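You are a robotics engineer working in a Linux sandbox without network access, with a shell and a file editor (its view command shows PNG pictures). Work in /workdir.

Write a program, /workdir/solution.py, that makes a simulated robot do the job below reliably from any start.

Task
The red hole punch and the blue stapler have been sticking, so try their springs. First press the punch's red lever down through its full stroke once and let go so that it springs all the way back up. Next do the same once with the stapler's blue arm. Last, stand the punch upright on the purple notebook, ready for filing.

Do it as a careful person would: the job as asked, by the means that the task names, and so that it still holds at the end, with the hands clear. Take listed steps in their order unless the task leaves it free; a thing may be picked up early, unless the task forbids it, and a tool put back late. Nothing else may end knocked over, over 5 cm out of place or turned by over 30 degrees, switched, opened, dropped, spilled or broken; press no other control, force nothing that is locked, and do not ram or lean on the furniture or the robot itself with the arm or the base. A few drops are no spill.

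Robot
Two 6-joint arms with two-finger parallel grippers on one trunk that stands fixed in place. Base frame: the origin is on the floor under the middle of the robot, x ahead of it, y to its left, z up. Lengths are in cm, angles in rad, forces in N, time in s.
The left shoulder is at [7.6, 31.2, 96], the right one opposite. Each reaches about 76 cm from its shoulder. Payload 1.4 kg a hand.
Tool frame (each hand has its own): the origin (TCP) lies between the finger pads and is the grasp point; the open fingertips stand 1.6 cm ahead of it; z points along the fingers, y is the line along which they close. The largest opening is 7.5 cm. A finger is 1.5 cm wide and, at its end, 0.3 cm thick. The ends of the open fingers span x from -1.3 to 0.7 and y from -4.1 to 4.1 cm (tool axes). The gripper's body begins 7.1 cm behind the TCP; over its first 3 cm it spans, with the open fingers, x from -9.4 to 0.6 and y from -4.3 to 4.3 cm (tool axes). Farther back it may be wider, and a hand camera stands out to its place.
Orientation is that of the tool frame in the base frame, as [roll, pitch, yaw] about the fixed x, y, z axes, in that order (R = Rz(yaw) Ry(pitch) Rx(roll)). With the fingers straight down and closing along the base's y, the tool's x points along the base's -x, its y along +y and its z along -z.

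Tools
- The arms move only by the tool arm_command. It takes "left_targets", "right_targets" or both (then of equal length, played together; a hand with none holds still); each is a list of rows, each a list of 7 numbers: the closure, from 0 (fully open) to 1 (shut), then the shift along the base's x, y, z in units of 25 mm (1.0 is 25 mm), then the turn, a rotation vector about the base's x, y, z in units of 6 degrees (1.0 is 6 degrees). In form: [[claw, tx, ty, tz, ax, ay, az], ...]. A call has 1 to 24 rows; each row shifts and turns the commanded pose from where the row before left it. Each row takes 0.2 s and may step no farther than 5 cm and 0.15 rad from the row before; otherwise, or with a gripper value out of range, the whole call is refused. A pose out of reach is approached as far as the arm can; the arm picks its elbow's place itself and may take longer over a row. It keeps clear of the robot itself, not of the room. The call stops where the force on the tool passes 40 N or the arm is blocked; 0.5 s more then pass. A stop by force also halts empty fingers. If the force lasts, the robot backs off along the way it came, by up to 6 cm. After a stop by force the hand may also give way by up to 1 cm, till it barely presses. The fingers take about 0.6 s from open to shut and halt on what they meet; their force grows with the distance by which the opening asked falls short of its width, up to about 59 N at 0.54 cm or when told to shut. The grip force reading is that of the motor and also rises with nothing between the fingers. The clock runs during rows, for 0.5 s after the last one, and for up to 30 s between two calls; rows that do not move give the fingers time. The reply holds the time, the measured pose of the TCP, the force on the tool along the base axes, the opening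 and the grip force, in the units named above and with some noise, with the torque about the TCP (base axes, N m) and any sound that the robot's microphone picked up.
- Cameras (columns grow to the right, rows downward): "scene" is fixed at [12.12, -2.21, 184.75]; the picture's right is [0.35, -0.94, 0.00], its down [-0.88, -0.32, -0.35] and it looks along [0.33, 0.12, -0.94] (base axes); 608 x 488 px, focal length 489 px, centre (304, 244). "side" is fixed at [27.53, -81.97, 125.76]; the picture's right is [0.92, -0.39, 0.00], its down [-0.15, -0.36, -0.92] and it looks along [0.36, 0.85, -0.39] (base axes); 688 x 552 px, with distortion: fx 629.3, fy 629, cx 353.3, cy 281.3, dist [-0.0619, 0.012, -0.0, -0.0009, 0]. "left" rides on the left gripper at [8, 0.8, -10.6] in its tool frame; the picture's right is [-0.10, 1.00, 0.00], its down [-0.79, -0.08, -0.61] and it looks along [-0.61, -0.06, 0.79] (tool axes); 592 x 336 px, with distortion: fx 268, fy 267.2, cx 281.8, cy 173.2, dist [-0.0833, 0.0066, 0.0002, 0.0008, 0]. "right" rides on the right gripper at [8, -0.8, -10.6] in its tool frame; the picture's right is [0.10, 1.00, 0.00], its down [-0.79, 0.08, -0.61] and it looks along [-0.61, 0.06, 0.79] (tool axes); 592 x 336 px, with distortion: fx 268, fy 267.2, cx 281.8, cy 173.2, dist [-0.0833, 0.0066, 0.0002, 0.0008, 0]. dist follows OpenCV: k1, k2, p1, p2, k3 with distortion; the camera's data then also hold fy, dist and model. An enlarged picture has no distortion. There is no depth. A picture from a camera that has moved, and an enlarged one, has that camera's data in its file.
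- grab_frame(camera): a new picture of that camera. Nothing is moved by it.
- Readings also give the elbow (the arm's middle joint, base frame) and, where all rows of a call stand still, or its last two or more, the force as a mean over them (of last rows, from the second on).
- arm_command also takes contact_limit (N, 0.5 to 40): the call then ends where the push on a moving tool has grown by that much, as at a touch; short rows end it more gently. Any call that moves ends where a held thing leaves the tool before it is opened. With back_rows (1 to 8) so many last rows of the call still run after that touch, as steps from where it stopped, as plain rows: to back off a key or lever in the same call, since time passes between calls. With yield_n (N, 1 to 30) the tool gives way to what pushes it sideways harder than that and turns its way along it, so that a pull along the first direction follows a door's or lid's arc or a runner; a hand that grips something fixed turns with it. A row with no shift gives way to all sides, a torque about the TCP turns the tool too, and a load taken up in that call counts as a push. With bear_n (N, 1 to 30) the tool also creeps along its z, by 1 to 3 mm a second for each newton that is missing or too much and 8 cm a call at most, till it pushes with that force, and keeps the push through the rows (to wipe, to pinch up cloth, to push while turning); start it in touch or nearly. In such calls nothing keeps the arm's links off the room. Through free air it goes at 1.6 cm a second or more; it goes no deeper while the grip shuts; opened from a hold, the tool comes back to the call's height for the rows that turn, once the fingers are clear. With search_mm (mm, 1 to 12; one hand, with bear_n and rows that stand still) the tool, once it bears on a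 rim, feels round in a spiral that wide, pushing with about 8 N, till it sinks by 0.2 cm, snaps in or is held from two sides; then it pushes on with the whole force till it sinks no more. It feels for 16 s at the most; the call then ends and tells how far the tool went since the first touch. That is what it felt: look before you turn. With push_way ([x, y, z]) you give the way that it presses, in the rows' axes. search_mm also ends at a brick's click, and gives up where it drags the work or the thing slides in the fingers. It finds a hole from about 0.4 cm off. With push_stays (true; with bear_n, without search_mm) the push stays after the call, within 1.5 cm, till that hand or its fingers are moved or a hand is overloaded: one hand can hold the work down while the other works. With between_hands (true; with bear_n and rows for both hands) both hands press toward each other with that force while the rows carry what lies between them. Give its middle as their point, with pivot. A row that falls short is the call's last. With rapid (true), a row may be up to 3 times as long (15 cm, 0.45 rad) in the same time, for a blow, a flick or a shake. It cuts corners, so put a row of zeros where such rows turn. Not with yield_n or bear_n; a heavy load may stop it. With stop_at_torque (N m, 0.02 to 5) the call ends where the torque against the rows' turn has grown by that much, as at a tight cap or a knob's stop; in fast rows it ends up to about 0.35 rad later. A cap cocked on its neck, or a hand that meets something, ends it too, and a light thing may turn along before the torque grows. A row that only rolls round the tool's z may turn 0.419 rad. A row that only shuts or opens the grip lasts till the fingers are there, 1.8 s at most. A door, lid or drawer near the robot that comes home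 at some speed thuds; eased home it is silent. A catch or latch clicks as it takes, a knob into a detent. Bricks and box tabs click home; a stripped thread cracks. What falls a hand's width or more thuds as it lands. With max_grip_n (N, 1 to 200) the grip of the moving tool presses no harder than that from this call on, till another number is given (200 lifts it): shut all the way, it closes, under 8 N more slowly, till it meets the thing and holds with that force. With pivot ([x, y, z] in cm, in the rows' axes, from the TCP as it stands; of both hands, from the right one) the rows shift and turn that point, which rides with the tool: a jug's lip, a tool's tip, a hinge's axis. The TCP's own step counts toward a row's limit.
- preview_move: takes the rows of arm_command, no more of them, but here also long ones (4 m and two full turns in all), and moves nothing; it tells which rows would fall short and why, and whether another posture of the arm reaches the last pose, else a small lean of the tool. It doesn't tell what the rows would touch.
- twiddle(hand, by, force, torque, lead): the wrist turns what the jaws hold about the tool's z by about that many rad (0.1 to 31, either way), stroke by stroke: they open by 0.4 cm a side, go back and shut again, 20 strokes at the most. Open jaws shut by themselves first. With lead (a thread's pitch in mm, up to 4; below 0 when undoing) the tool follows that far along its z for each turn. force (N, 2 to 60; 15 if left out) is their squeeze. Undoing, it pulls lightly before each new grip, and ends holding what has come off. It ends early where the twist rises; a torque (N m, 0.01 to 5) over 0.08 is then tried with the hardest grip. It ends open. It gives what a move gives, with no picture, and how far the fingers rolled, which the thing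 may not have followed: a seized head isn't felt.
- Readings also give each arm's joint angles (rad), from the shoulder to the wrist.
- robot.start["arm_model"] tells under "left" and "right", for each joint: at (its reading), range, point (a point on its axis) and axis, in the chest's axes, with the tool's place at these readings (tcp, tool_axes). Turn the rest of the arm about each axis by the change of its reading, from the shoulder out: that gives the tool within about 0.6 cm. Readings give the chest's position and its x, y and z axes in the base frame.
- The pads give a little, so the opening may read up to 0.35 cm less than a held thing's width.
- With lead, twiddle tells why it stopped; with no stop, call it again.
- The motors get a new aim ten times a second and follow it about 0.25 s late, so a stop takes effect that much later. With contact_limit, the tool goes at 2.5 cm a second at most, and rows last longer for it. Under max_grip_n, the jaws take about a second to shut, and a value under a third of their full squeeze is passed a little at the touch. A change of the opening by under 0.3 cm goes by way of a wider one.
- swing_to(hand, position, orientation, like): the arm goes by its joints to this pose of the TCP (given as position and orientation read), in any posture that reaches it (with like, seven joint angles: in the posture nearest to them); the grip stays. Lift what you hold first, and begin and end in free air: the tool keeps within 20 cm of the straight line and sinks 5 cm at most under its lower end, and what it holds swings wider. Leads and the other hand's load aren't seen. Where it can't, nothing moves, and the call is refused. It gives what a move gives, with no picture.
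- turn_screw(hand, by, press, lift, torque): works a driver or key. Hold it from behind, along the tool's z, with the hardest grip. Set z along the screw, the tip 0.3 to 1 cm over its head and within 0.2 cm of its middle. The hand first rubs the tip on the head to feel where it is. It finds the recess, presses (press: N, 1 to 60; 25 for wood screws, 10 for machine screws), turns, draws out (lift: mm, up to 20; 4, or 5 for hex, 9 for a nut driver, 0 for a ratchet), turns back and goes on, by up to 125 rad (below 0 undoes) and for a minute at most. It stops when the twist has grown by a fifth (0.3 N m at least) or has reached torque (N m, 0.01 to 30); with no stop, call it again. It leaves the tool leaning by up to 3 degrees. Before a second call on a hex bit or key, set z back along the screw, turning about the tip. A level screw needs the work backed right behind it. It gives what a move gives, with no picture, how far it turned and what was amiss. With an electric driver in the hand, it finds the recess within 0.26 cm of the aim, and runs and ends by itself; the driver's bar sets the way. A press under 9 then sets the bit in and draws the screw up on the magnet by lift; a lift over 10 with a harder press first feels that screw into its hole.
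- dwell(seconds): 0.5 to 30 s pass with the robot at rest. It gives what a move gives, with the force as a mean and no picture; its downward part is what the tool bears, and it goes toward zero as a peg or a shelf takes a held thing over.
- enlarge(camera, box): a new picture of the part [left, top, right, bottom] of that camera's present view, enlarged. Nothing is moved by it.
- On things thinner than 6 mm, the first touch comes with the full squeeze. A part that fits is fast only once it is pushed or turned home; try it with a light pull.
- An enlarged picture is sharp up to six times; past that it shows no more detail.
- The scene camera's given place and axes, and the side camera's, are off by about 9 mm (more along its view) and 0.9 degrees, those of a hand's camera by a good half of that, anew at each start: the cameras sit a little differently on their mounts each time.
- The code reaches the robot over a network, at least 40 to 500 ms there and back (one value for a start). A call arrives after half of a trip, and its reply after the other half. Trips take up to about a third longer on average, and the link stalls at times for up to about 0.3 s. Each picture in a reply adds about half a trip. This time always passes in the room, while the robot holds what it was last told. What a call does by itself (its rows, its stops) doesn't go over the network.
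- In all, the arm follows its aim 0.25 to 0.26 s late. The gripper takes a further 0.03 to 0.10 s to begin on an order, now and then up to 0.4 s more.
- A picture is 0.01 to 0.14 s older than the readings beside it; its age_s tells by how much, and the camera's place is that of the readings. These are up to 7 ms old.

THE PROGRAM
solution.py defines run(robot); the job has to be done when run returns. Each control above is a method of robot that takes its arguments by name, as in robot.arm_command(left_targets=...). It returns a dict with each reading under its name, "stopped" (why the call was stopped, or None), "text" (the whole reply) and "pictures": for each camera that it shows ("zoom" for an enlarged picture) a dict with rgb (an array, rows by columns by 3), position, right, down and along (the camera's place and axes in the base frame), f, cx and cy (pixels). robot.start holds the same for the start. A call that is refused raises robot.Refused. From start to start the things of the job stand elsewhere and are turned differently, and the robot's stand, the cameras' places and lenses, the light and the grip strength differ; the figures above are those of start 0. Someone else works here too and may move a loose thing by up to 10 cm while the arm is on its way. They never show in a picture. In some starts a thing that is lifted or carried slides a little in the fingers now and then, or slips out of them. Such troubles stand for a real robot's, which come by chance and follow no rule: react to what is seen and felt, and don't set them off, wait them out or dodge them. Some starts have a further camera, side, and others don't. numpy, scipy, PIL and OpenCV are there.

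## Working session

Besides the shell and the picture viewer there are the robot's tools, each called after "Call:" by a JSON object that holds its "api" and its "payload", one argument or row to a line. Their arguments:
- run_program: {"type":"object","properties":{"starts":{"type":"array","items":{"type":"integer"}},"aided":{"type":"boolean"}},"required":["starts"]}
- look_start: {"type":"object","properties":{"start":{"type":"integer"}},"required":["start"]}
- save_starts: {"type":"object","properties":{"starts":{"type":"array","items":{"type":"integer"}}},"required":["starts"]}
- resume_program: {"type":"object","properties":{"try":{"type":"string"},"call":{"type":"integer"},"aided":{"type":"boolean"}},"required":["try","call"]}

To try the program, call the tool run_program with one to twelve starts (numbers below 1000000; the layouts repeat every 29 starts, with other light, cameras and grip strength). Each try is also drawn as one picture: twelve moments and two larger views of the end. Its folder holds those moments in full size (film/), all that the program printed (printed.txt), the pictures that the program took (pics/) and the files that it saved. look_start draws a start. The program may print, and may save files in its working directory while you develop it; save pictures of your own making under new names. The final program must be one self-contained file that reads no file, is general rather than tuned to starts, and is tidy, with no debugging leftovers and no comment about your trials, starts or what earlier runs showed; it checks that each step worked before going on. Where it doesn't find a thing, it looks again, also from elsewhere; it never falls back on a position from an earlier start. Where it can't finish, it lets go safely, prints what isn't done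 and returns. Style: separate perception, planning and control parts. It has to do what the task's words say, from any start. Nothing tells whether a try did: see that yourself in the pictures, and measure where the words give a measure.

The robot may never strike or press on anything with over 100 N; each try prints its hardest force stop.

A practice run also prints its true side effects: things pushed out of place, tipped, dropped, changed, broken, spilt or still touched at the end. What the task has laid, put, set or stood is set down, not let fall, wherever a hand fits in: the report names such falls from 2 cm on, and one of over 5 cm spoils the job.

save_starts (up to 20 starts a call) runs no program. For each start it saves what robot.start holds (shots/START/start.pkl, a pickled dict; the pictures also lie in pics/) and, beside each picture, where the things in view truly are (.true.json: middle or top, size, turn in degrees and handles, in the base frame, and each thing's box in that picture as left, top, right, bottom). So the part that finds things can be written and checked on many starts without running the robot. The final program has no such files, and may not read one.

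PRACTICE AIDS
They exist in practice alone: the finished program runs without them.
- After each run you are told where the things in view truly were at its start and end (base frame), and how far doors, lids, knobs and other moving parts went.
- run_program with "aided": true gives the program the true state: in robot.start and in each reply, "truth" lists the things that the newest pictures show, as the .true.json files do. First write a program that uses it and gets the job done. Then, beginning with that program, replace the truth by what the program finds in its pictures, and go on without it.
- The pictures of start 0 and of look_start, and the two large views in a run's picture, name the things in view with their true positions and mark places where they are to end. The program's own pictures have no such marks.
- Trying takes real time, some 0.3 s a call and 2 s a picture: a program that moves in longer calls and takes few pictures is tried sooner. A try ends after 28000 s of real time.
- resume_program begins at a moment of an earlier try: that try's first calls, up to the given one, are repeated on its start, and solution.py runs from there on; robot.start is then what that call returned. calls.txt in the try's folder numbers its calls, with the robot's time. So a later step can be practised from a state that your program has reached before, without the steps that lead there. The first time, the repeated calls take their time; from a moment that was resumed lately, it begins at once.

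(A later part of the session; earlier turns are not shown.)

```bash
cd /workdir && wc -l src/*.py && cat src/a_head.py && cat src/c_planning.py
```

```text
  186 src/a_head.py
  325 src/b_perception.py
  308 src/c_planning.py
  211 src/d_control.py
  267 src/e_task.py
 1297 total
"""Press the hole punch and the stapler once each, then stand the punch on the notebook.

Lengths are in cm, angles in rad, forces in N. A pose is a 4 x 4 matrix in the base frame.
A thing's own frame has its origin under its middle and z up; where it has a lever,
y points from the pressed end to the hinge.
"""
from collections import namedtuple
from contextlib import suppress
from copy import copy
from dataclasses import dataclass, field, replace
from functools import cached_property, lru_cache
from itertools import accumulate, product

import cv2
import numpy as np
from scipy import ndimage
from scipy.optimize import least_squares
from scipy.spatial import ConvexHull
from scipy.spatial.transform import Rotation

X, Y, Z = np.eye(3)
DEG = np.pi / 180


class Setback(Exception):
    """A step did not go as planned; it may be tried anew after a fresh look."""


class GiveUp(Exception):
    """The job cannot be finished."""


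# ============================================================================ geometry

def unit(vector):
    return np.asarray(vector, float) / np.linalg.norm(vector)


def turn(axis, angle):
    """Rotation matrix about a unit axis; a stack of them for an array of angles."""
    return Rotation.from_rotvec(np.multiply.outer(angle, axis)).as_matrix()


def pose(rotation=np.eye(3), position=(0, 0, 0)):
    matrix = np.eye(4)
    matrix[:3, :3], matrix[:3, 3] = rotation, position
    return matrix


def shifted(matrix, shift):
    return pose(position=shift) @ matrix


def turn_about(rotation, point):
    return pose(rotation, point - rotation @ point)


def yaw_of(matrix):
    return np.arctan2(matrix[1, 0], matrix[0, 0])


def apply(matrix, points):
    """Points moved by a pose, or by each pose of a stack."""
    moved = np.asarray(points, float) @ np.swapaxes(matrix[..., :3, :3], -1, -2)
    return moved + (matrix[..., None, :3, 3] if matrix.ndim > 2 else matrix[:3, 3])


def gap(start, end):
    """Shift and rotation vector that lead from one pose to another."""
    return end[:3, 3] - start[:3, 3], Rotation.from_matrix(end[:3, :3] @ start[:3, :3].T).as_rotvec()


def wrap(angle):
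    return (angle + np.pi) % (2 * np.pi) - np.pi


def grid(xs, ys, zs):
    return np.array(list(product(xs, ys, zs)), float)


# ============================================================================ shapes

@dataclass(frozen=True, eq=False)
class Shape:
    """A thing as convex pieces: coloured and fixed, coloured and hinged, black, and mirroring."""
    name: str
    hue: float
    size: tuple
    body: list
    lever: list = field(default_factory=list)
    black: list = field(default_factory=list)
    chrome: list = field(default_factory=list)
    pivot: np.ndarray = None
    stroke: float = 0.0
    button: np.ndarray = None
    press_force: float = 0.0

    def swing(self, angle):
        """Motion of the lever when it is pressed by this angle."""
        return turn_about(turn(X, angle), self.pivot) if self.lever else np.eye(4)

    def coloured(self, angle):
        swing = self.swing(angle)
        return self.body + [apply(swing, piece) for piece in self.lever]


def slab(half_x, ys, zs, radius, bevel):
    """A box with rounded upright corners and a bevelled top."""
    levels = ((zs[0], radius), (zs[1] - bevel, radius), (zs[1], radius - bevel))
    return np.array([[sx * (half_x - radius + r * np.cos(a)), y + sy * (r * np.sin(a) - radius), z]
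                     for sx in (-1, 1) for sy, y in zip((-1, 1), ys)
                     for a in np.linspace(0, np.pi / 2, 4) for z, r in levels])


def section(y, half_width, bottom, top, crown):
    """Cross-section of a lever with a flat underside and an arched top."""
    return np.array([[u * half_width, y, top - crown * u * u] for u in (-1, -0.6, 0, 0.6, 1)]
                    + [[-half_width, y, bottom], [half_width, y, bottom]])


PUNCH_SECTIONS = [section(*row, 0.22) for row in (
    (2.85, 5.33, 3.70, 4.25), (1.15, 5.33, 4.80, 5.40), (-0.70, 5.33, 5.65, 6.28),
    (-2.40, 5.33, 6.20, 6.85), (-4.00, 5.33, 6.52, 7.18), (-4.80, 4.90, 6.65, 7.25))]
STAPLER_SECTIONS = [section(*row) for row in (
    (-6.85, 0.70, 4.45, 5.35, 0.4), (-6.35, 1.52, 4.40, 5.68, 0.7), (-4.50, 1.72, 4.30, 5.80, 0.7),
    (-1.00, 1.78, 4.10, 5.68, 0.7), (3.00, 1.76, 3.80, 5.00, 0.7), (6.70, 1.65, 3.25, 4.02, 0.6),
    (7.20, 1.00, 3.15, 3.50, 0.3))]

PUNCH = Shape("hole punch", hue=2, size=(11.5, 10.5, 7.3),
              body=[slab(5.12, (0, 4.35), (1.7, 3.8), 0.35, 0.3)],
              lever=[np.vstack(PUNCH_SECTIONS[k:k + 3]) for k in range(4)],
              black=[slab(5.7, (-5.2, 5.2), (0, 1.7), 0.9, 0.2)],
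              chrome=[grid((-5.1, 5.1), (-3.85, -3.3), (1.7, 1.9))],
              pivot=np.array([0, 2.85, 3.4]), stroke=16 * DEG,
              button=np.array([0, -2.7, 6.93]), press_force=18)
STAPLER = Shape("stapler", hue=221, size=(3.8, 15.0, 5.9), body=[],
                lever=[np.vstack(STAPLER_SECTIONS)],
                black=[slab(1.9, (-7.5, 7.5), (0, 0.55), 1.2, 0.2), slab(1.5, (3.8, 7.0), (0, 3.2), 0.3, 0.1)],
                pivot=np.array([0, 5.9, 2.4]), stroke=9 * DEG,
                button=np.array([0, -4.0, 5.8]), press_force=11)
NOTEBOOK = Shape("notebook", hue=266, size=(15.0, 21.0, 1.3),
                 body=[grid((-7.4, 7.4), (-10.5, 10.5), (1.1, 1.3))])
THINGS = (PUNCH, STAPLER, NOTEBOOK)
PUNCH_PINS = grid((-4.5, 4.5), (-0.7, 0), (1.7, 5.0))

FULL_OPENING = 7.5
FINGERTIP = np.array([0, 0, 1.6])
FINGER_PROFILE = np.array([(-7.1, -9.0, 2.9), (-5.7, -9.0, 2.9), (-4.4, -6.6, 2.3),
                           (-2.4, -3.9, 1.3), (0.0, -1.8, 0.6), (1.6, -0.7, 0.3)])
RAIL = grid(np.linspace(-9.4, 0.6, 5), np.linspace(-4.3, 4.3, 3), (-10.1, -7.1))


def finger_points(opening, side, steps=8):
    """Points on one finger in the tool frame; the profile gives z, far x and thickness."""
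    points = []
    for z in np.linspace(-7.1, 1.6, steps):
        far, thickness = (np.interp(z, FINGER_PROFILE[:, 0], FINGER_PROFILE[:, k]) for k in (1, 2))
        points.append(grid(np.linspace(far, 0.7, steps // 2),
                           side * (opening / 2 + np.array([0, thickness])), [z]))
    return np.vstack(points)


@dataclass(frozen=True, eq=False)
class Thing:
    """A shape where it was seen. Skew is how a hand was found turned from its reading."""
    shape: Shape
    position: np.ndarray
    yaw: float
    angle: float = 0.0
    skew: np.ndarray = field(default_factory=lambda: np.zeros(3))
    match: float = 0.0
    cost: float = np.inf

    @property
    def pose(self):
        return pose(turn(Z, self.yaw), self.position)

    def footprint(self, margin=0.0, steps=2):
        xs, ys = (np.linspace(-1, 1, steps) * (side / 2 + margin) for side in self.shape.size[:2])
        return apply(self.pose, grid(xs, ys, [0]))

    def covers(self, points, margin=0.0):
        """Which of these points lie over the thing's footprint."""
        local = np.abs(apply(np.linalg.inv(self.pose), points)[..., :2])
        return (local <= np.array(self.shape.size[:2]) / 2 + margin).all(-1)



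# ============================================================================ planning

SIDES = ("left", "right")
CLUTTER_HEIGHTS = (10.5, 7.0)
PINCH_OPENING = 4.2
WEDGE_DEPTH = 2.4
LEVER_SLOPE, LEVER_THICKNESS = 13 * DEG, 0.9
STANDOFF = 6.5
HOVER = 9.0
IN_FULL_VIEW = np.array([-4.0, 0, 14.5])
JOINT_STIFFNESS = np.array([8000, 8000, 8000, 1000, 1000, 1000])  # N cm per rad
WRIST_LEAN = 14 * DEG


def angle_about(axis, start, end):
    return np.arctan2(np.cross(start, end) @ axis, (start * end).sum(-1) - (start @ axis) * (end @ axis))


def pointing(azimuth, slope, roll=0.0):
    """Orientation of a hand that points this way and down by slope; unrolled, it closes level."""
    return turn(Z, azimuth) @ turn(Y, np.pi / 2 + slope) @ turn(Z, roll)


class Kinematics:
    """Closed-form inverse kinematics of one arm, from the robot's own model of it."""

    JOINTS = [0, 1, 3, 4, 5, 6]

    def __init__(self, start, side):
        model = start["arm_model"][side]
        chest = pose(np.transpose(start["chest axes"]), start["chest position"])
        self.angles, self.limits, points, axes = (np.array(model[key], float)[self.JOINTS]
                                                  for key in ("at", "range", "point", "axis"))
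        self.points = apply(chest, points)
        self.axes = [chest[:3, :3] @ unit(axis) for axis in axes]
        self.tool = chest @ pose(Rotation.from_matrix(np.transpose(model["tool_axes"])).as_matrix(), model["tcp"])
        self.wrist = self.points[5] + self.axes[5] * ((self.points[4] - self.points[5]) @ self.axes[5])

    def solve(self, tools):
        """Joint angles for a stack of poses, and the room left in cm (0.1 rad of a joint counts as 1)."""
        points, axes, across = self.points, self.axes, self.axes[1]
        motion = tools @ np.linalg.inv(self.tool)
        wrist = apply(motion, [self.wrist])[:, 0] - points[0]
        swivel = angle_about(axes[0], self.wrist - points[0], wrist)
        rest = turn(axes[0], -swivel) @ motion[:, :3, :3]
        aim = rest @ axes[5]
        yaw = np.arcsin(np.clip(aim @ across, -1, 1)) - np.arcsin(axes[5] @ across)
        yaw *= np.sign(np.cross(axes[4], axes[5]) @ across)
        pitch = angle_about(across, turn(axes[4], yaw) @ axes[5], aim)
        roll = angle_about(axes[5], axes[4], turn(axes[4], -yaw) @ turn(across, -pitch) @ rest @ axes[4])
        target = (turn(axes[0], -swivel) @ wrist[..., None])[..., 0] + points[0] - points[1]
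        target -= turn(across, pitch) @ (self.wrist - points[3])
        upper, fore = points[2] - points[1], points[3] - points[2]
        a, b, span = np.linalg.norm(upper), np.linalg.norm(fore), np.linalg.norm(target, axis=1)
        bent = angle_about(across, upper, fore)
        elbow = np.sign(bent) * np.arccos(np.clip((span ** 2 - a * a - b * b) / (2 * a * b), -1, 1)) - bent
        shoulder = angle_about(across, upper + turn(across, elbow) @ fore, target)
        changes = np.column_stack([swivel, shoulder, elbow, pitch - shoulder - elbow, yaw, roll])
        middle, half = self.limits.mean(1), np.ptp(self.limits, axis=1) / 2
        off_middle = wrap(self.angles + changes - middle)
        return middle + off_middle, np.minimum(10 * (half - np.abs(off_middle)).min(1), a + b - span)

    def links(self, angles):
        """How each link is moved from the model's pose at these joint angles."""
        turns = [turn_about(turn(axis, change), point)
                 for axis, change, point in zip(self.axes, angles - self.angles, self.points)]
        return list(accumulate(turns, np.matmul))

    def pushing(self, tool, force):
        """The command under which the soft joints push the fingertips down this hard at this pose.

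        The push is upright, unless that would strain the wrist; then it leans as far as it must.
        """
        angles = self.solve(tool[None])[0][0]
        links, tip = self.links(angles), apply(tool, FINGERTIP)
        arms = np.array([tip - apply(link, point) for link, point in zip(links, self.points)])
        axes = np.array([link[:3, :3] @ axis for link, axis in zip(links, self.axes)])
        lean = max(np.arccos(-unit(arms[3])[2]) - WRIST_LEAN, 0)
        push = force * (np.tan(lean) * unit(arms[3] * (1, 1, 0)) - Z)
        return self.links(angles + np.cross(axes, arms) @ push / JOINT_STIFFNESS)[-1] @ self.tool

    def bearing(self, point):
        """Azimuth of a point, seen from the arm's foot."""
        return np.arctan2(*(point - self.points[0])[1::-1])


def lookout(thing, rotation):
    """The pose, in this orientation, from which a hand's camera has the whole thing in view."""
    return pose(rotation, thing.position + 3.5 * Z - rotation @ IN_FULL_VIEW)


@lru_cache
def hand_points(opening):
    """Points all over the hand and its camera, in the tool frame."""
    motor = [[3.3 * np.cos(a) - 4.4, 3.3 * np.sin(a), z] for a in np.arange(8) * np.pi / 4 for z in range(-27, -11, 3)]
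    camera = grid((3.5, 6.5, 9, 11.5), (-2.3, 2.3), (-14, -9.5))
    return np.vstack([finger_points(opening, -1), finger_points(opening, 1), RAIL, motor, camera])


@dataclass(frozen=True, eq=False)
class Grasp:
    """A hold on the edge of the punch's lever, in the punch's frame.

    A firm one has the lever flat between the pads and lifts the punch; its entry may be steeper
    than the pose it is held in, to clear things nearby. Any other stays steep and only wedges the
    lever lightly between the fingers, to slide the punch round on the top.
    """
    entry: np.ndarray
    held: np.ndarray
    opening: float
    steepness: float
    firm: bool
    cost: float

    def backed(self, distance):
        return shifted(self.entry, -distance * self.held[:3, 2])

    @property
    def hover(self):
        """Where the hand comes in from, and first looks at the punch."""
        return shifted(self.backed(STANDOFF), HOVER * Z) if self.firm else shifted(self.backed(STANDOFF + 3), 3 * Z)


def lever_grasp(heading, steepness, roll):
    """The grasp that comes from this far round from the lever's front, and this much steeper than it."""
    normal = turn(X, -LEVER_SLOPE) @ Z
    along = turn(normal, heading) @ np.cross(normal, X)
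    x = np.sign(heading) * np.interp(abs(heading) / DEG, (0, 30, 45, 75), (0, 2.2, 3.3, 4.0))
    y = np.interp(abs(heading) / DEG, (0, 45, 90), (-3.5, -3.3, -3.0))
    place = np.array([x, y, 6.78 - (y + 3.5) * np.tan(LEVER_SLOPE) - 0.005 * x * x])
    flat = np.column_stack([np.cross(normal, along), normal, along])
    steep = flat @ turn(X, steepness)
    if steepness < 30 * DEG:
        return Grasp(pose(steep @ turn(Z, roll), place + 0.8 * np.sin(steepness) * Z), pose(flat @ turn(Z, roll), place),
                     PINCH_OPENING, steepness, True, (heading / DEG / 60) ** 2 + (steepness / DEG / 12) ** 1.5)
    width = WEDGE_DEPTH * np.tan(steepness) + LEVER_THICKNESS / np.cos(steepness)
    edge = place - 1.3 * along - LEVER_THICKNESS / 2 * normal
    entry = pose(steep @ turn(Z, roll), edge + steep @ (0, width / 2, WEDGE_DEPTH - FINGERTIP[2]))
    cost = 1.5 * abs(np.sin(2 * heading)) + (heading / DEG / 100) ** 4 + (steepness / DEG - 35) / 12
    return Grasp(entry, entry, min(width + 2.6, FULL_OPENING), steepness, False, cost)


def lever_grasps():
    """Grasps all round the lever's edge that keep the open hand off the punch."""
    pieces = [ConvexHull(piece).equations for piece in PUNCH.coloured(0) + PUNCH.black + [PUNCH_PINS]]
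    grasps = []
    for heading, steepness, roll in product(range(-135, 136, 15), (0, 10, 20, 35, 45, 55), (0, 180)):
        grasp = lever_grasp(heading * DEG, steepness * DEG, roll * DEG)
        if grasp.firm and abs(heading) > 60:
            continue
        swept = np.vstack([apply(grasp.backed(distance), hand_points(grasp.opening)) for distance in (0, 1, 2, 4)])
        if min((swept @ planes[:, :3].T + planes[:, 3]).max(1).min() for planes in pieces) > 0.55:
            grasps.append(grasp)
    return grasps


@dataclass(frozen=True, eq=False)
class Transfer:
    """One move of the punch: the arm, the grasp, and the punch's poses on the way."""
    side: str
    grasp: Grasp
    route: list


class Planner:
    """Chooses arms and hand poses that are within reach and clear of the scene."""

    def __init__(self, kinematics, grasps, scene, clutter_height):
        self.kinematics, self.grasps, self.scene, self.clutter_height = kinematics, grasps, scene, clutter_height
        self.punch_sole = grid(np.linspace(-5.6, 5.6, 5), np.linspace(-5.1, 5.1, 5), [0])

    def clearance(self, points, obstacles, top=True):
        """For each set of points, its least distance from the clutter, these things and the top."""
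        height = points[..., 2] - TOP_HEIGHT
        gaps = [np.maximum(height - self.clutter_height, self.scene.from_clutter(points))]
        if top:
            gaps.append(np.maximum(height, -self.scene.from_edge(points)))
        for shape in obstacles:
            local = apply(np.linalg.inv(self.scene[shape].pose), points)
            gaps.append((np.abs(local) - np.multiply(shape.size, (0.5, 0.5, 1))).max(-1))
        return np.min(gaps, 0).min(-1)

    def strain(self, side, tools, hand, obstacles=(STAPLER, NOTEBOOK)):
        """A cost for each pose that grows as reach or clearance run short; endless where they fail."""
        room = self.kinematics[side].solve(tools)[1]
        cost, reached = np.full(len(tools), np.inf), room > 1.0
        clear = self.clearance(apply(tools[reached], hand), obstacles)
        shortfall = np.maximum(3.5 - room[reached], 0) ** 2 / 2 + np.maximum(3.0 - clear, 0) ** 2 / 2
        cost[reached] = np.where(clear > 0.8, shortfall, np.inf)
        return cost

    def press(self, shape):
        """The arm, and its hand's orientation, for pressing a lever with the shut fingers."""
        thing = self.scene[shape]
        bottom = apply(thing.pose @ shape.swing(shape.stroke), shape.button)
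        hand = hand_points(0)
        hand = hand[hand[:, 2] < -4]
        options = []
        for side, slope, veer, roll in product(SIDES, range(80, 35, -5), (0, -20, 20), (0, -45, 45, -90, 90)):
            rotation = pointing(self.kinematics[side].bearing(bottom) + veer * DEG, slope * DEG, roll * DEG)
            low = pose(rotation, bottom - rotation @ FINGERTIP)
            cost = self.strain(side, np.array([low, shifted(low, HOVER * Z), lookout(thing, rotation)]), hand, THINGS).max()
            kinematics = self.kinematics[side]
            if cost < np.inf and kinematics.solve(kinematics.pushing(low, shape.press_force + 5)[None])[1] > 0:
                options.append((cost + ((80 - slope) / 12) ** 2 + abs(veer) / 20 + abs(roll) / 30, side, rotation))
        cost, side, rotation = min(options, key=lambda option: option[0], default=(np.inf, None, None))
        return (side, rotation) if np.isfinite(cost) else None

    def grasp_costs(self, side, grasp, places):
        """Cost of coming to the lever, or leaving it, with the punch at each of these poses."""
        costs = np.full(len(places), grasp.cost)
        for tools in (places @ grasp.entry, places @ grasp.backed(STANDOFF), places @ grasp.hover):
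            left = np.isfinite(costs)
            if left.any():
                strain = grasp.cost + self.strain(side, tools[left], hand_points(grasp.opening))
                costs[left] = np.maximum(costs[left], strain)
        return costs

    @cached_property
    def notebook_places(self):
        """Poses of the punch wholly on the notebook, and their costs."""
        book = self.scene[NOTEBOOK]
        places, costs = [], []
        for x, y, yaw in product((-1, 0, 1), (-3, -1.5, 0, 1.5, 3), np.arange(36) * 10 * DEG):
            punch = Thing(PUNCH, apply(book.pose, (x, y, NOTEBOOK.size[2])), yaw)
            if book.covers(punch.footprint(-0.5)).all() and self.scene.from_edge(punch.position) > 4:
                places.append(punch.pose)
                crowding = max(4 - self.scene.from_clutter(punch.footprint(steps=5)).min(), 0)
                costs.append((x * x + y * y / 3 + crowding ** 2 / 2) / 2)
        return np.reshape(places, (-1, 4, 4)), np.array(costs)

    def bare_places(self):
        """Poses of the punch on the bare top around it, and their costs."""
        punch = self.scene[PUNCH]
        spots = (punch.position * (1, 1, 0) + grid(np.arange(-18, 9, 2), np.arange(-16, 17, 2), [TOP_HEIGHT]))
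        front = min(self.scene[shape].footprint()[:, 0].min() for shape in THINGS)
        spots = spots[(self.scene.from_edge(spots) > 6) & (spots[:, 0] > front + 1)]
        places = np.reshape([pose(turn(Z, yaw), spot) for spot in spots for yaw in np.arange(24) * 15 * DEG],
                            (-1, 4, 4))
        clear = self.clearance(apply(places, self.punch_sole), (STAPLER, NOTEBOOK), top=False)
        costs = (np.maximum(3.5 - clear, 0) ** 2 + np.maximum(8 - self.scene.from_edge(places[:, :3, 3]), 0) ** 2) / 3
        return places[clear > 1.5], costs[clear > 1.5]

    def route(self, side, grasp, goal):
        """A clear way of the punch to the goal, as low as may be, or None; only a firm grasp lifts it."""
        punch = self.scene[PUNCH]
        shift, rotation = gap(punch.pose, goal)
        shares = np.linspace(0, 1, 2 + int(np.linalg.norm(shift) / 4 + abs(rotation[2]) / 0.25))
        spots = punch.position + np.outer(shares, shift)
        if grasp.firm and shift[0] < 0:
            spots[:, 0] = punch.position[0] + shift[0] * np.minimum(2.5 * shares, 1)
        for lift in np.arange(3.5, self.clutter_height + 4, 1.5) if grasp.firm else (0,):
            spots[:, 2] = max(punch.position[2], goal[2, 3]) + lift
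            way = np.array([pose(turn(Z, punch.yaw + share * rotation[2]), spot) for share, spot in zip(shares, spots)])
            clear = self.clearance(apply(way, self.punch_sole), (STAPLER, NOTEBOOK), top=False)
            if (clear.min() > (1.4 + lift / 12 if lift else min(clear[0] - 0.3, 1.0))
                    and np.isfinite(self.strain(side, way @ grasp.held, hand_points(grasp.opening))).all()):
                return [*way, goal] if lift else list(way)
        return None

    def first_with_route(self, options):
        """The cheapest of the options (cost, side, grasp, goal) that has a route, as a transfer."""
        for _, side, grasp, goal in sorted((each for each in options if each[0] < np.inf), key=lambda o: o[0])[:80]:
            route = self.route(side, grasp, goal)
            if route:
                return Transfer(side, grasp, route)
        return None

    def best_place(self, side, grasp):
        """Cost and pose of the best place on the notebook for a punch held this way."""
        places, costs = self.notebook_places
        costs = costs + self.grasp_costs(side, replace(grasp, entry=grasp.held, cost=0.0), places)
        return (costs.min(), places[costs.argmin()]) if np.isfinite(costs).any() else (np.inf, None)

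    def transfer(self):
        """The next move: a lift onto the notebook, or else a slide to where that can be done."""
        start = self.scene[PUNCH].pose
        bare, bare_costs = self.bare_places()
        lifts, wedges, onward = [], [], np.full(len(bare), np.inf)
        for side, grasp in product(SIDES, self.grasps):
            pick = self.grasp_costs(side, grasp, start[None])[0]
            if not grasp.firm:
                wedges.append((pick, side, grasp))
            elif pick < np.inf or grasp.steepness < 15 * DEG:
                cost, goal = self.best_place(side, grasp)
                lifts.append((pick + cost, side, grasp, goal))
                if cost < np.inf:
                    onward = np.minimum(onward, cost + self.grasp_costs(side, grasp, bare))
        ready = np.flatnonzero(onward < np.inf)
        for k in np.flatnonzero(onward == np.inf) if len(ready) else ():
            onward[k] = 12 + np.min(onward[ready] + 4 * self.effort(bare[k], bare[ready]))
        slides = []
        for pick, side, grasp in sorted(wedges, key=lambda each: each[0])[:25]:
            if pick < np.inf:
                costs = pick + bare_costs + self.effort(start, bare) + onward
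                costs += self.grasp_costs(side, replace(grasp, cost=0.0), bare)
                slides += [(costs[k], side, grasp, bare[k]) for k in np.argsort(costs)[:8]]
        bar = 3 + min((option[0] for option in slides), default=np.inf)
        return (self.first_with_route([option for option in lifts if option[0] < bar])
                or self.first_with_route(slides) or self.first_with_route(lifts))

    @staticmethod
    def effort(start, goals):
        """A cost for shifting and turning the punch from one pose to each of the others."""
        turned = np.abs(angle_about(Z, start[:3, 0], goals[:, :3, 0]))
        return np.linalg.norm(goals[:, :3, 3] - start[:3, 3], axis=1) / 20 + turned / 2
```

```bash
cd /workdir && cat src/d_control.py
```

```text
# ============================================================================ control

ROW_SHIFT, ROW_TURN, MOST_ROWS = 2.5, 6 * DEG, 24
SAFE_HEIGHT = TOP_HEIGHT + 18
HELD_WIDTHS = (0.3, 1.6)
BLOCKED_FORCE = 28.0
FULL_SQUEEZE, WEDGE_SQUEEZE = 200, 12


class Rig:
    """The robot and its newest readings."""

    def __init__(self, robot):
        self.robot, self.readings = robot, dict(robot.start)

    def call(self, control, **arguments):
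        try:
            reply = getattr(self.robot, control)(**arguments)
        except self.robot.Refused as refusal:
            raise Setback(f"{control} was refused: {refusal}") from None
        self.readings.update(reply)
        for side in SIDES:
            if f"{side}_mean force" in reply:
                self.readings[f"{side}_wrist_force"] = reply[f"{side}_mean force"]
        return reply

    def picture(self, camera):
        return self.call("grab_frame", camera=camera)["pictures"][camera]

    def enlarged(self, camera, view, point, radius):
        """A closer picture of what lies round a point of this view."""
        size = np.array(view.hidden.shape[::-1])
        half = radius * view.pixels_per_cm(point)
        middle = np.clip(view.project(point), half, size - half)
        box = np.r_[middle - half, middle + half].round().astype(int).tolist()
        return self.call("enlarge", camera=camera, box=box)["pictures"]["zoom"]


class Arm:
    """One arm with its gripper and camera. Its joints are soft, so moves go by the readings."""

    def __init__(self, rig, side):
        self.rig, self.side = rig, side
        self.kinematics = Kinematics(rig.readings, side)
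        self.command = self.pose
        self.closure = 0.0
        self.skew = np.zeros(3)
        self.mount = np.zeros(3)
        self.open_views = [View(rig.readings["pictures"][side], self.pose, FULL_OPENING)]
        self.parked = False

    def reading(self, name):
        return np.array(self.rig.readings[f"{self.side}_{name}"])

    @property
    def pose(self):
        return pose(Rotation.from_euler("xyz", self.reading("orientation")).as_matrix(), self.reading("position"))

    @property
    def tip(self):
        return apply(self.pose, FINGERTIP)

    @property
    def opening(self):
        return float(self.reading("gripper_width"))

    @property
    def force(self):
        return self.reading("wrist_force")

    @property
    def holds(self):
        return self.closure == 1 and HELD_WIDTHS[0] < self.opening < HELD_WIDTHS[1]

    def look(self):
        """A view from the hand's camera; open fingers in it also tell how the camera is mounted."""
        picture = self.rig.picture(self.side)
        if self.opening > FULL_OPENING - 0.1:
            self.open_views.append(View(picture, self.pose, FULL_OPENING))
            mount = mount_shift(self.open_views)
            self.mount = self.mount if mount is None else mount
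        return View(picture, self.pose, self.opening, self.mount)

    def rows(self, shift, rotation=np.zeros(3), pace=3.0):
        count = int(np.ceil(max(np.linalg.norm(shift) / pace, np.linalg.norm(rotation) / 0.11, 1)))
        return [[self.closure, *(shift / count / ROW_SHIFT), *(rotation / count / ROW_TURN)]] * count

    def play(self, rows, **options):
        """Play the rows, and tell whether all were played: an arm that stalls under little force leaves the rest."""
        self.parked = False
        for first in range(0, len(rows), MOST_ROWS):
            targets = np.array(rows[first:first + MOST_ROWS], float)
            stopped = self.rig.call("arm_command", **{f"{self.side}_targets": targets.tolist()}, **options)["stopped"]
            if stopped:
                self.command = self.pose
                if "blocked" in stopped and np.linalg.norm(self.force) < BLOCKED_FORCE:
                    return False
                raise Setback(f"the {self.side} arm stopped: {stopped}")
            for row in targets:
                self.command = pose(Rotation.from_rotvec(row[4:] * ROW_TURN).as_matrix() @ self.command[:3, :3],
                                    self.command[:3, 3] + row[1:4] * ROW_SHIFT)
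        return True

    def steer(self, commands, pace=3.0):
        """Lead the command itself through these poses, whatever the readings are."""
        stations = [self.command, *commands]
        return self.play([row for leg in zip(stations, stations[1:]) for row in self.rows(*gap(*leg), pace)])

    def nudge(self, shift, pace=3.0):
        """Shift the command, and rest long enough for a steady force reading."""
        self.play(self.rows(np.asarray(shift, float), pace=pace) + self.rows(np.zeros(3)) * 2)

    def corrected(self, goal):
        """The reading at which the hand truly has this pose."""
        return pose(Rotation.from_rotvec(-self.skew).as_matrix() @ goal[:3, :3], goal[:3, 3])

    def follow(self, goals, pace=3.0):
        stations = [self.pose] + [self.corrected(goal) for goal in goals]
        self.play([row for leg in zip(stations, stations[1:]) for row in self.rows(*gap(*leg), pace)])

    def move(self, goal, within=0.35, pace=3.0):
        """Go straight to a pose, and make up for what friction and sag leave over."""
        for _ in range(6):
            self.follow([goal], pace)
            shift, rotation = gap(self.pose, self.corrected(goal))
            if np.linalg.norm(shift) < within and np.linalg.norm(rotation) < within / 8:
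                return
            if np.linalg.norm(self.force) > BLOCKED_FORCE:
                break
        if np.linalg.norm(shift) > within + 1.0:
            raise Setback(f"the {self.side} hand did not get where it was sent")

    def swing(self, goal):
        """Go by the joints to a pose in free air."""
        self.parked, self.skew = False, np.zeros(3)
        angles = self.kinematics.solve(goal[None])[0][0]
        stopped = self.rig.call("swing_to", hand=self.side, position=goal[:3, 3].tolist(),
                                orientation=Rotation.from_matrix(goal[:3, :3]).as_euler("xyz").tolist(),
                                like=np.insert(angles, 2, 0).tolist())["stopped"]
        self.command = self.pose if stopped else goal
        if stopped:
            raise Setback(f"the {self.side} arm stopped: {stopped}")

    def set_opening(self, opening, stages=1, squeeze=FULL_SQUEEZE):
        rows = []
        for self.closure in np.linspace(self.closure, 1 - opening / FULL_OPENING, stages + 1)[1:]:
            rows += self.rows(np.zeros(3))
        self.play(rows + self.rows(np.zeros(3)) * 2, max_grip_n=squeeze)

    def rise(self, height):
        """Go straight up to at least this height, however hard the hand was pressing."""
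        for _ in range(4):
            missing = height - self.pose[2, 3]
            if missing > 0:
                self.nudge((missing + 1.5 + max(self.pose[2, 3] - self.command[2, 3], 0)) * Z)

    def park(self, back=0.0):
        """Take the hand out of the way, and out of the scene camera's view of the top."""
        if not self.parked or back:
            self.rise(SAFE_HEIGHT - 3)
            place = np.array([22 - back, np.sign(self.kinematics.points[0, 1]) * (52 + back), TOP_HEIGHT + 20])
            self.swing(pose(pointing(self.kinematics.bearing(place), 75 * DEG), place))
            if self.closure:
                self.set_opening(FULL_OPENING)
            self.parked = True

    def touch(self, point):
        """Creep down till the fingertips are about to meet this point, keeping right above it."""
        for _ in range(14):
            miss = point - self.tip
            if miss[2] > -0.9:
                return
            aiming = np.linalg.norm(miss[:2]) > 0.2 - 0.2 * miss[2]
            self.nudge([*np.clip(0.7 * miss[:2], -0.8, 0.8), -0.2 if aiming else -0.8])
            if self.force[2] > 7:
                break
        raise Setback(f"the {self.side} hand met something on its way down")

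    def bear_down(self, least, most):
        """Push down harder and harder till the fingertips stand still under the full force, yielding at each step."""
        rotation, force = self.pose[:3, :3], least
        for _ in range(30):
            before = self.tip
            if not self.steer([self.kinematics.pushing(pose(rotation, before - rotation @ FINGERTIP), force)]):
                raise Setback(f"the {self.side} arm stalled in its push")
            yield
            sunk = before[2] - self.tip[2]
            if force >= most and sunk < 0.12:
                return
            force = min(force + (2.5 if sunk < 0.3 else 1.0), most)

    def lower(self):
        """Lower what the hand holds till something takes its weight, and ease the arm."""
        sinking, stalls = False, 0
        for _ in range(35):
            before = self.pose[2, 3]
            self.nudge(-0.8 * Z)
            stalls = stalls + 1 if before - self.pose[2, 3] < 0.3 else 0
            sinking |= before - self.pose[2, 3] > 0.55
            if stalls > 1 and sinking or stalls and self.command[2, 3] < self.pose[2, 3] - 0.5:
                break
        self.steer([shifted(self.pose, -0.8 * Z)], pace=1.0)

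    def let_go(self, grasp):
        """Open slowly and draw the fingers back off the lever, rising a little."""
        self.set_opening(grasp.opening, stages=5, squeeze=FULL_SQUEEZE if grasp.firm else WEDGE_SQUEEZE)
        back = -self.pose[:3, 2]
        back[2] = max(back[2], 0.2)
        self.steer([shifted(self.pose, 0.5 * Z + share * STANDOFF * back) for share in (0.2, 1)], pace=1.5)
```

```bash
cd /workdir && cat src/e_task.py
```

```text
# ============================================================================ the job

ATTEMPTS = 6


class Job:
    """The steps of the job, each with its looks before and its checks after."""

    def __init__(self, robot):
        self.rig = Rig(robot)
        self.arms = {side: Arm(self.rig, side) for side in SIDES}
        self.fixed_cameras = [name for name in ("scene", "side") if name in robot.start["pictures"]]
        self.grasps = lever_grasps()
        self.offsets = []
        self.scene = None

    # ---------------------------------------------------------------- looking

    def park(self, back=0.0):
        for arm in self.arms.values():
            arm.park(back)

    def viewpoints(self):
        """Views of the top, as (fixed camera or None, view), from one place after another."""
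        for back in (0.0, 8.0):
            self.park(back)
            for camera in self.fixed_cameras:
                yield camera, View(self.rig.picture(camera))
        for arm in self.arms.values():
            arm.swing(pose(pointing(0, 65 * DEG), (36, 0.6 * arm.kinematics.points[0, 1], TOP_HEIGHT + 22)))
            view = arm.look()
            arm.park()
            yield None, view

    def survey(self, focus):
        """Find the three things afresh, the one in focus from an enlarged picture."""
        found, overview = {}, None
        for camera, view in self.viewpoints():
            overview = view if camera == "scene" else overview
            for shape in (shape for shape in THINGS if shape not in found):
                clear = view.without(found[PUNCH]) if shape is NOTEBOOK and PUNCH in found else view
                rough = spot(clear, shape)
                if rough is None:
                    continue
                if camera and shape is focus:
                    clear = View(self.rig.enlarged(camera, view, rough.position + 3 * Z, 14))
                thing = locate(clear, rough)
                if thing.match > GOOD_MATCH:
                    found[shape] = thing
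            if len(found) == len(THINGS):
                self.scene = Scene(overview, list(found.values()))
                self.scene.offset = np.median(self.offsets, 0) if self.offsets else np.zeros(3)
                return self.scene
        raise GiveUp("cannot find the " + " or the ".join(shape.name for shape in THINGS if shape not in found))

    def sight(self, arm, thing, doubt=CLOSE_DOUBT):
        """The thing as the hand's camera shows it; a setback if it is not about where expected."""
        found = Outline(arm.look(), thing.shape, thing.position).fit(replace(thing, skew=arm.skew), doubt)
        if found.match < GOOD_MATCH - 0.1:
            raise Setback(f"the {thing.shape.name} is not to be seen where it was")
        if (np.linalg.norm(found.position - thing.position) > 1.5 + doubt.place
                or abs(wrap(found.yaw - thing.yaw)) > 15 * DEG):
            raise Setback(f"the {thing.shape.name} has been moved")
        arm.skew = found.skew
        return found

    def first_sight(self, arm, shape):
        """The first close look at a thing, which also tells how far off the scene camera is."""
        found = self.sight(arm, self.scene[shape], FIRST_DOUBT)
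        self.offsets.append((found.position - self.scene.things[shape].position) * (1, 1, 0))
        return found

    def plan(self, choose, failure):
        """A plan that takes the clutter to be high or, failing that, low."""
        kinematics = {side: arm.kinematics for side, arm in self.arms.items()}
        for height in CLUTTER_HEIGHTS:
            chosen = choose(Planner(kinematics, self.grasps, self.scene, height))
            if chosen is not None:
                return chosen
        raise Setback(failure)

    # ---------------------------------------------------------------- pressing

    def lever_share(self, arm, thing):
        """How much of its stroke the lever is seen to be down."""
        outline, stroke = Outline(arm.look(), thing.shape, thing.position), thing.shape.stroke
        fits = [outline.fit(replace(thing, angle=angle, skew=arm.skew), CLOSE_DOUBT._replace(lever=stroke / 3))
                for angle in (0, stroke)]
        return min(fits, key=lambda fit: fit.cost).angle / stroke

    def stroke(self, arm, thing):
        """Push the lever to its stop. A push that may have got there is never given a second time."""
        shape, arrived = thing.shape, False
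        bottom = apply(thing.pose @ shape.swing(shape.stroke), shape.button)
        try:
            for least, most in ((4, shape.press_force), (shape.press_force, shape.press_force + 6)):
                for _ in arm.bear_down(least, most):
                    off = arm.tip - bottom
                    if off[2] < -1.3 or np.linalg.norm(off[:2]) > 2.2:
                        raise Setback(f"the fingers came off the {shape.name}")
                    arrived |= off[2] < 0.4 and arm.force[2] > 0.6 * shape.press_force
                if self.lever_share(arm, thing) > 0.75:
                    return
            raise Setback(f"the {shape.name} did not give way")
        except Setback:
            if not arrived:
                raise

    def press(self, shape):
        """Press a lever through its stroke once, and let go."""
        thing = self.survey(shape)[shape]
        side, rotation = self.plan(lambda planner: planner.press(shape), f"cannot reach the {shape.name}")
        arm = self.arms[side]
        arm.swing(lookout(thing, rotation))
        thing = self.first_sight(arm, shape)
        arm.set_opening(0)
        ready = pose(rotation, apply(thing.pose, shape.button) + 3.5 * Z - rotation @ FINGERTIP)
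        arm.move(ready, within=1.2)
        thing = self.sight(arm, thing)
        try:
            arm.touch(apply(thing.pose, shape.button))
            self.sight(arm, thing)
            self.stroke(arm, thing)
        finally:
            with suppress(Setback):
                arm.steer([arm.corrected(shifted(ready, 1.5 * Z))], pace=2.0)
        with suppress(Setback):
            arm.move(lookout(thing, rotation), within=2.0)
            arm.set_opening(FULL_OPENING)
        if all(self.lever_share(arm, thing) > 0.5 for _ in range(3)):
            raise GiveUp(f"the {shape.name} does not spring back")

    # ---------------------------------------------------------------- moving the punch

    def approach(self, arm, grasp):
        """Bring the open fingers to just before the lever's edge, by sight."""
        arm.swing(self.scene[PUNCH].pose @ grasp.hover)
        punch = self.first_sight(arm, PUNCH)
        arm.set_opening(grasp.opening)
        for distance, within in ((STANDOFF, 0.8), (3.8, 0.4)):
            arm.move(punch.pose @ grasp.backed(distance), within)
            punch = self.sight(arm, punch)
        return punch

    def slide(self, arm, grasp, route):
        """Wedge the lever lightly between the fingers and slide the punch along the top."""
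        punch = self.approach(arm, grasp)
        try:
            arm.move(punch.pose @ grasp.entry, pace=1.2)
            hold = np.linalg.inv(route[0]) @ arm.pose
            arm.set_opening(0, squeeze=WEDGE_SQUEEZE)
            if arm.opening < HELD_WIDTHS[0]:
                raise Setback("the lever is not between the fingers")
            arm.set_opening(max(arm.opening - 0.35, 0), squeeze=WEDGE_SQUEEZE)
            arm.steer([shifted(place @ hold, 1.5 * Z) for place in route] + [shifted(route[-1] @ hold, -0.5 * Z)], 1.0)
        finally:
            arm.let_go(grasp)

    def travel(self, arm, stations):
        """Take the punch along these hand poses, a few at a time, checking its height and that it is held."""
        for first in range(0, len(stations), 3):
            leg = stations[first:first + 3]
            arm.follow(leg, pace=2.5)
            if arm.holds and arm.pose[2, 3] < leg[-1][2, 3] - 1.2:
                arm.move(leg[-1], within=1.0, pace=2.0)
            if not arm.holds:
                raise Setback("the punch slipped out of the fingers")

    def look_past_load(self, arm, grasp):
        """The notebook, or None, and the grasp as it now is, from a look past the held punch."""
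        view = arm.look()
        load = find_held(view, arm.pose @ np.linalg.inv(grasp.held))
        book = find_near(view.without(load), replace(self.scene[NOTEBOOK], skew=arm.skew))
        if load.match > GOOD_MATCH:
            held = np.linalg.inv(load.pose) @ view.skewed(load.skew) @ np.linalg.inv(view.pose) @ arm.pose
            grasp = replace(grasp, held=held)
        return book, grasp

    def set_on_notebook(self, arm, grasp, goal):
        """From above the goal, make sure of the notebook, and set the punch down on it."""
        carry_height = arm.pose[2, 3]
        for _ in range(3):
            book, seen_grasp = self.look_past_load(arm, grasp)
            if book is None:
                break
            shift = book.position - self.scene[NOTEBOOK].position
            if np.linalg.norm(shift[:2]) < 3.0:
                arm.skew, goal, grasp = book.skew, shifted(goal, shift), seen_grasp
                break
            self.scene[NOTEBOOK] = replace(book, position=book.position - shift[2] * Z)
            goal = self.plan(lambda planner: planner.best_place(arm.side, grasp)[1], "cannot reach the notebook")
            above = goal @ grasp.held
            arm.move(shifted(above, (carry_height - above[2, 3]) * Z), within=1.0, pace=2.0)
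        arm.move(shifted(goal @ grasp.held, 5.0 * Z), within=1.0, pace=2.0)
        arm.lower()

    def carry(self, arm, grasp, route):
        """Pinch the lever, lift the punch, take it along its route and set it down."""
        punch = self.approach(arm, grasp)
        way = [place @ grasp.held for place in route[1:-1]]
        lifted = shifted(punch.pose @ grasp.held, (route[0][2, 3] - punch.position[2]) * Z)
        try:
            arm.move(punch.pose @ grasp.entry, pace=1.2)
            arm.set_opening(0, stages=3)
            if not arm.holds:
                raise Setback("the fingers did not close on the lever")
            if grasp.steepness:
                arm.nudge((3 + 12 * np.sin(grasp.steepness)) * Z, pace=1.5)
            arm.move(lifted, within=1.0, pace=2.0)
            self.travel(arm, way)
            self.set_on_notebook(arm, grasp, route[-1])
        except Setback:
            if arm.holds:
                self.put_back(arm, [lifted, *way])
            raise
        finally:
            arm.let_go(grasp)

    def put_back(self, arm, stations):
        """Take the held punch back the way it came, and set it down where it stood."""
        nearest = np.argmin([np.linalg.norm((station - arm.pose)[:2, 3]) for station in stations])
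        with suppress(Setback):
            if nearest:
                arm.rise(stations[0][2, 3] - 1)
                self.travel(arm, stations[nearest::-1])
        arm.lower()

    def shelved(self):
        """Whether the punch stands on the notebook."""
        scene = self.survey(PUNCH)
        return scene[NOTEBOOK].covers(scene[PUNCH].footprint(-0.6), margin=1.0).all()

    def shelve(self):
        """Bring the punch onto the notebook, in as many moves as its place and facing call for."""
        for _ in range(ATTEMPTS):
            if self.shelved():
                return
            move = self.plan(Planner.transfer, "there is no clear way to take hold of the punch")
            (self.carry if move.grasp.firm else self.slide)(self.arms[move.side], move.grasp, move.route)
        raise Setback("the punch is not on the notebook yet")

    def persist(self, step, *arguments):
        """Do a step, trying anew after each setback."""
        for attempt in range(1, ATTEMPTS + 1):
            try:
                return step(*arguments)
            except Setback as setback:
                if attempt == ATTEMPTS:
                    raise GiveUp(str(setback)) from None
                print(f"Trying again: {setback}")


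def run(robot):
    job = Job(robot)
    steps = [("press the punch's lever", job.press, PUNCH), ("press the stapler's arm", job.press, STAPLER),
             ("stand the punch on the notebook", job.shelve)]
    for index, (_, *step) in enumerate(steps):
        try:
            job.persist(*step)
        except GiveUp as reason:
            with suppress(Setback):
                job.park()
            print(f"Not done ({reason}): " + "; ".join(name for name, *_ in steps[index:]))
            return
    print("Done.")
```

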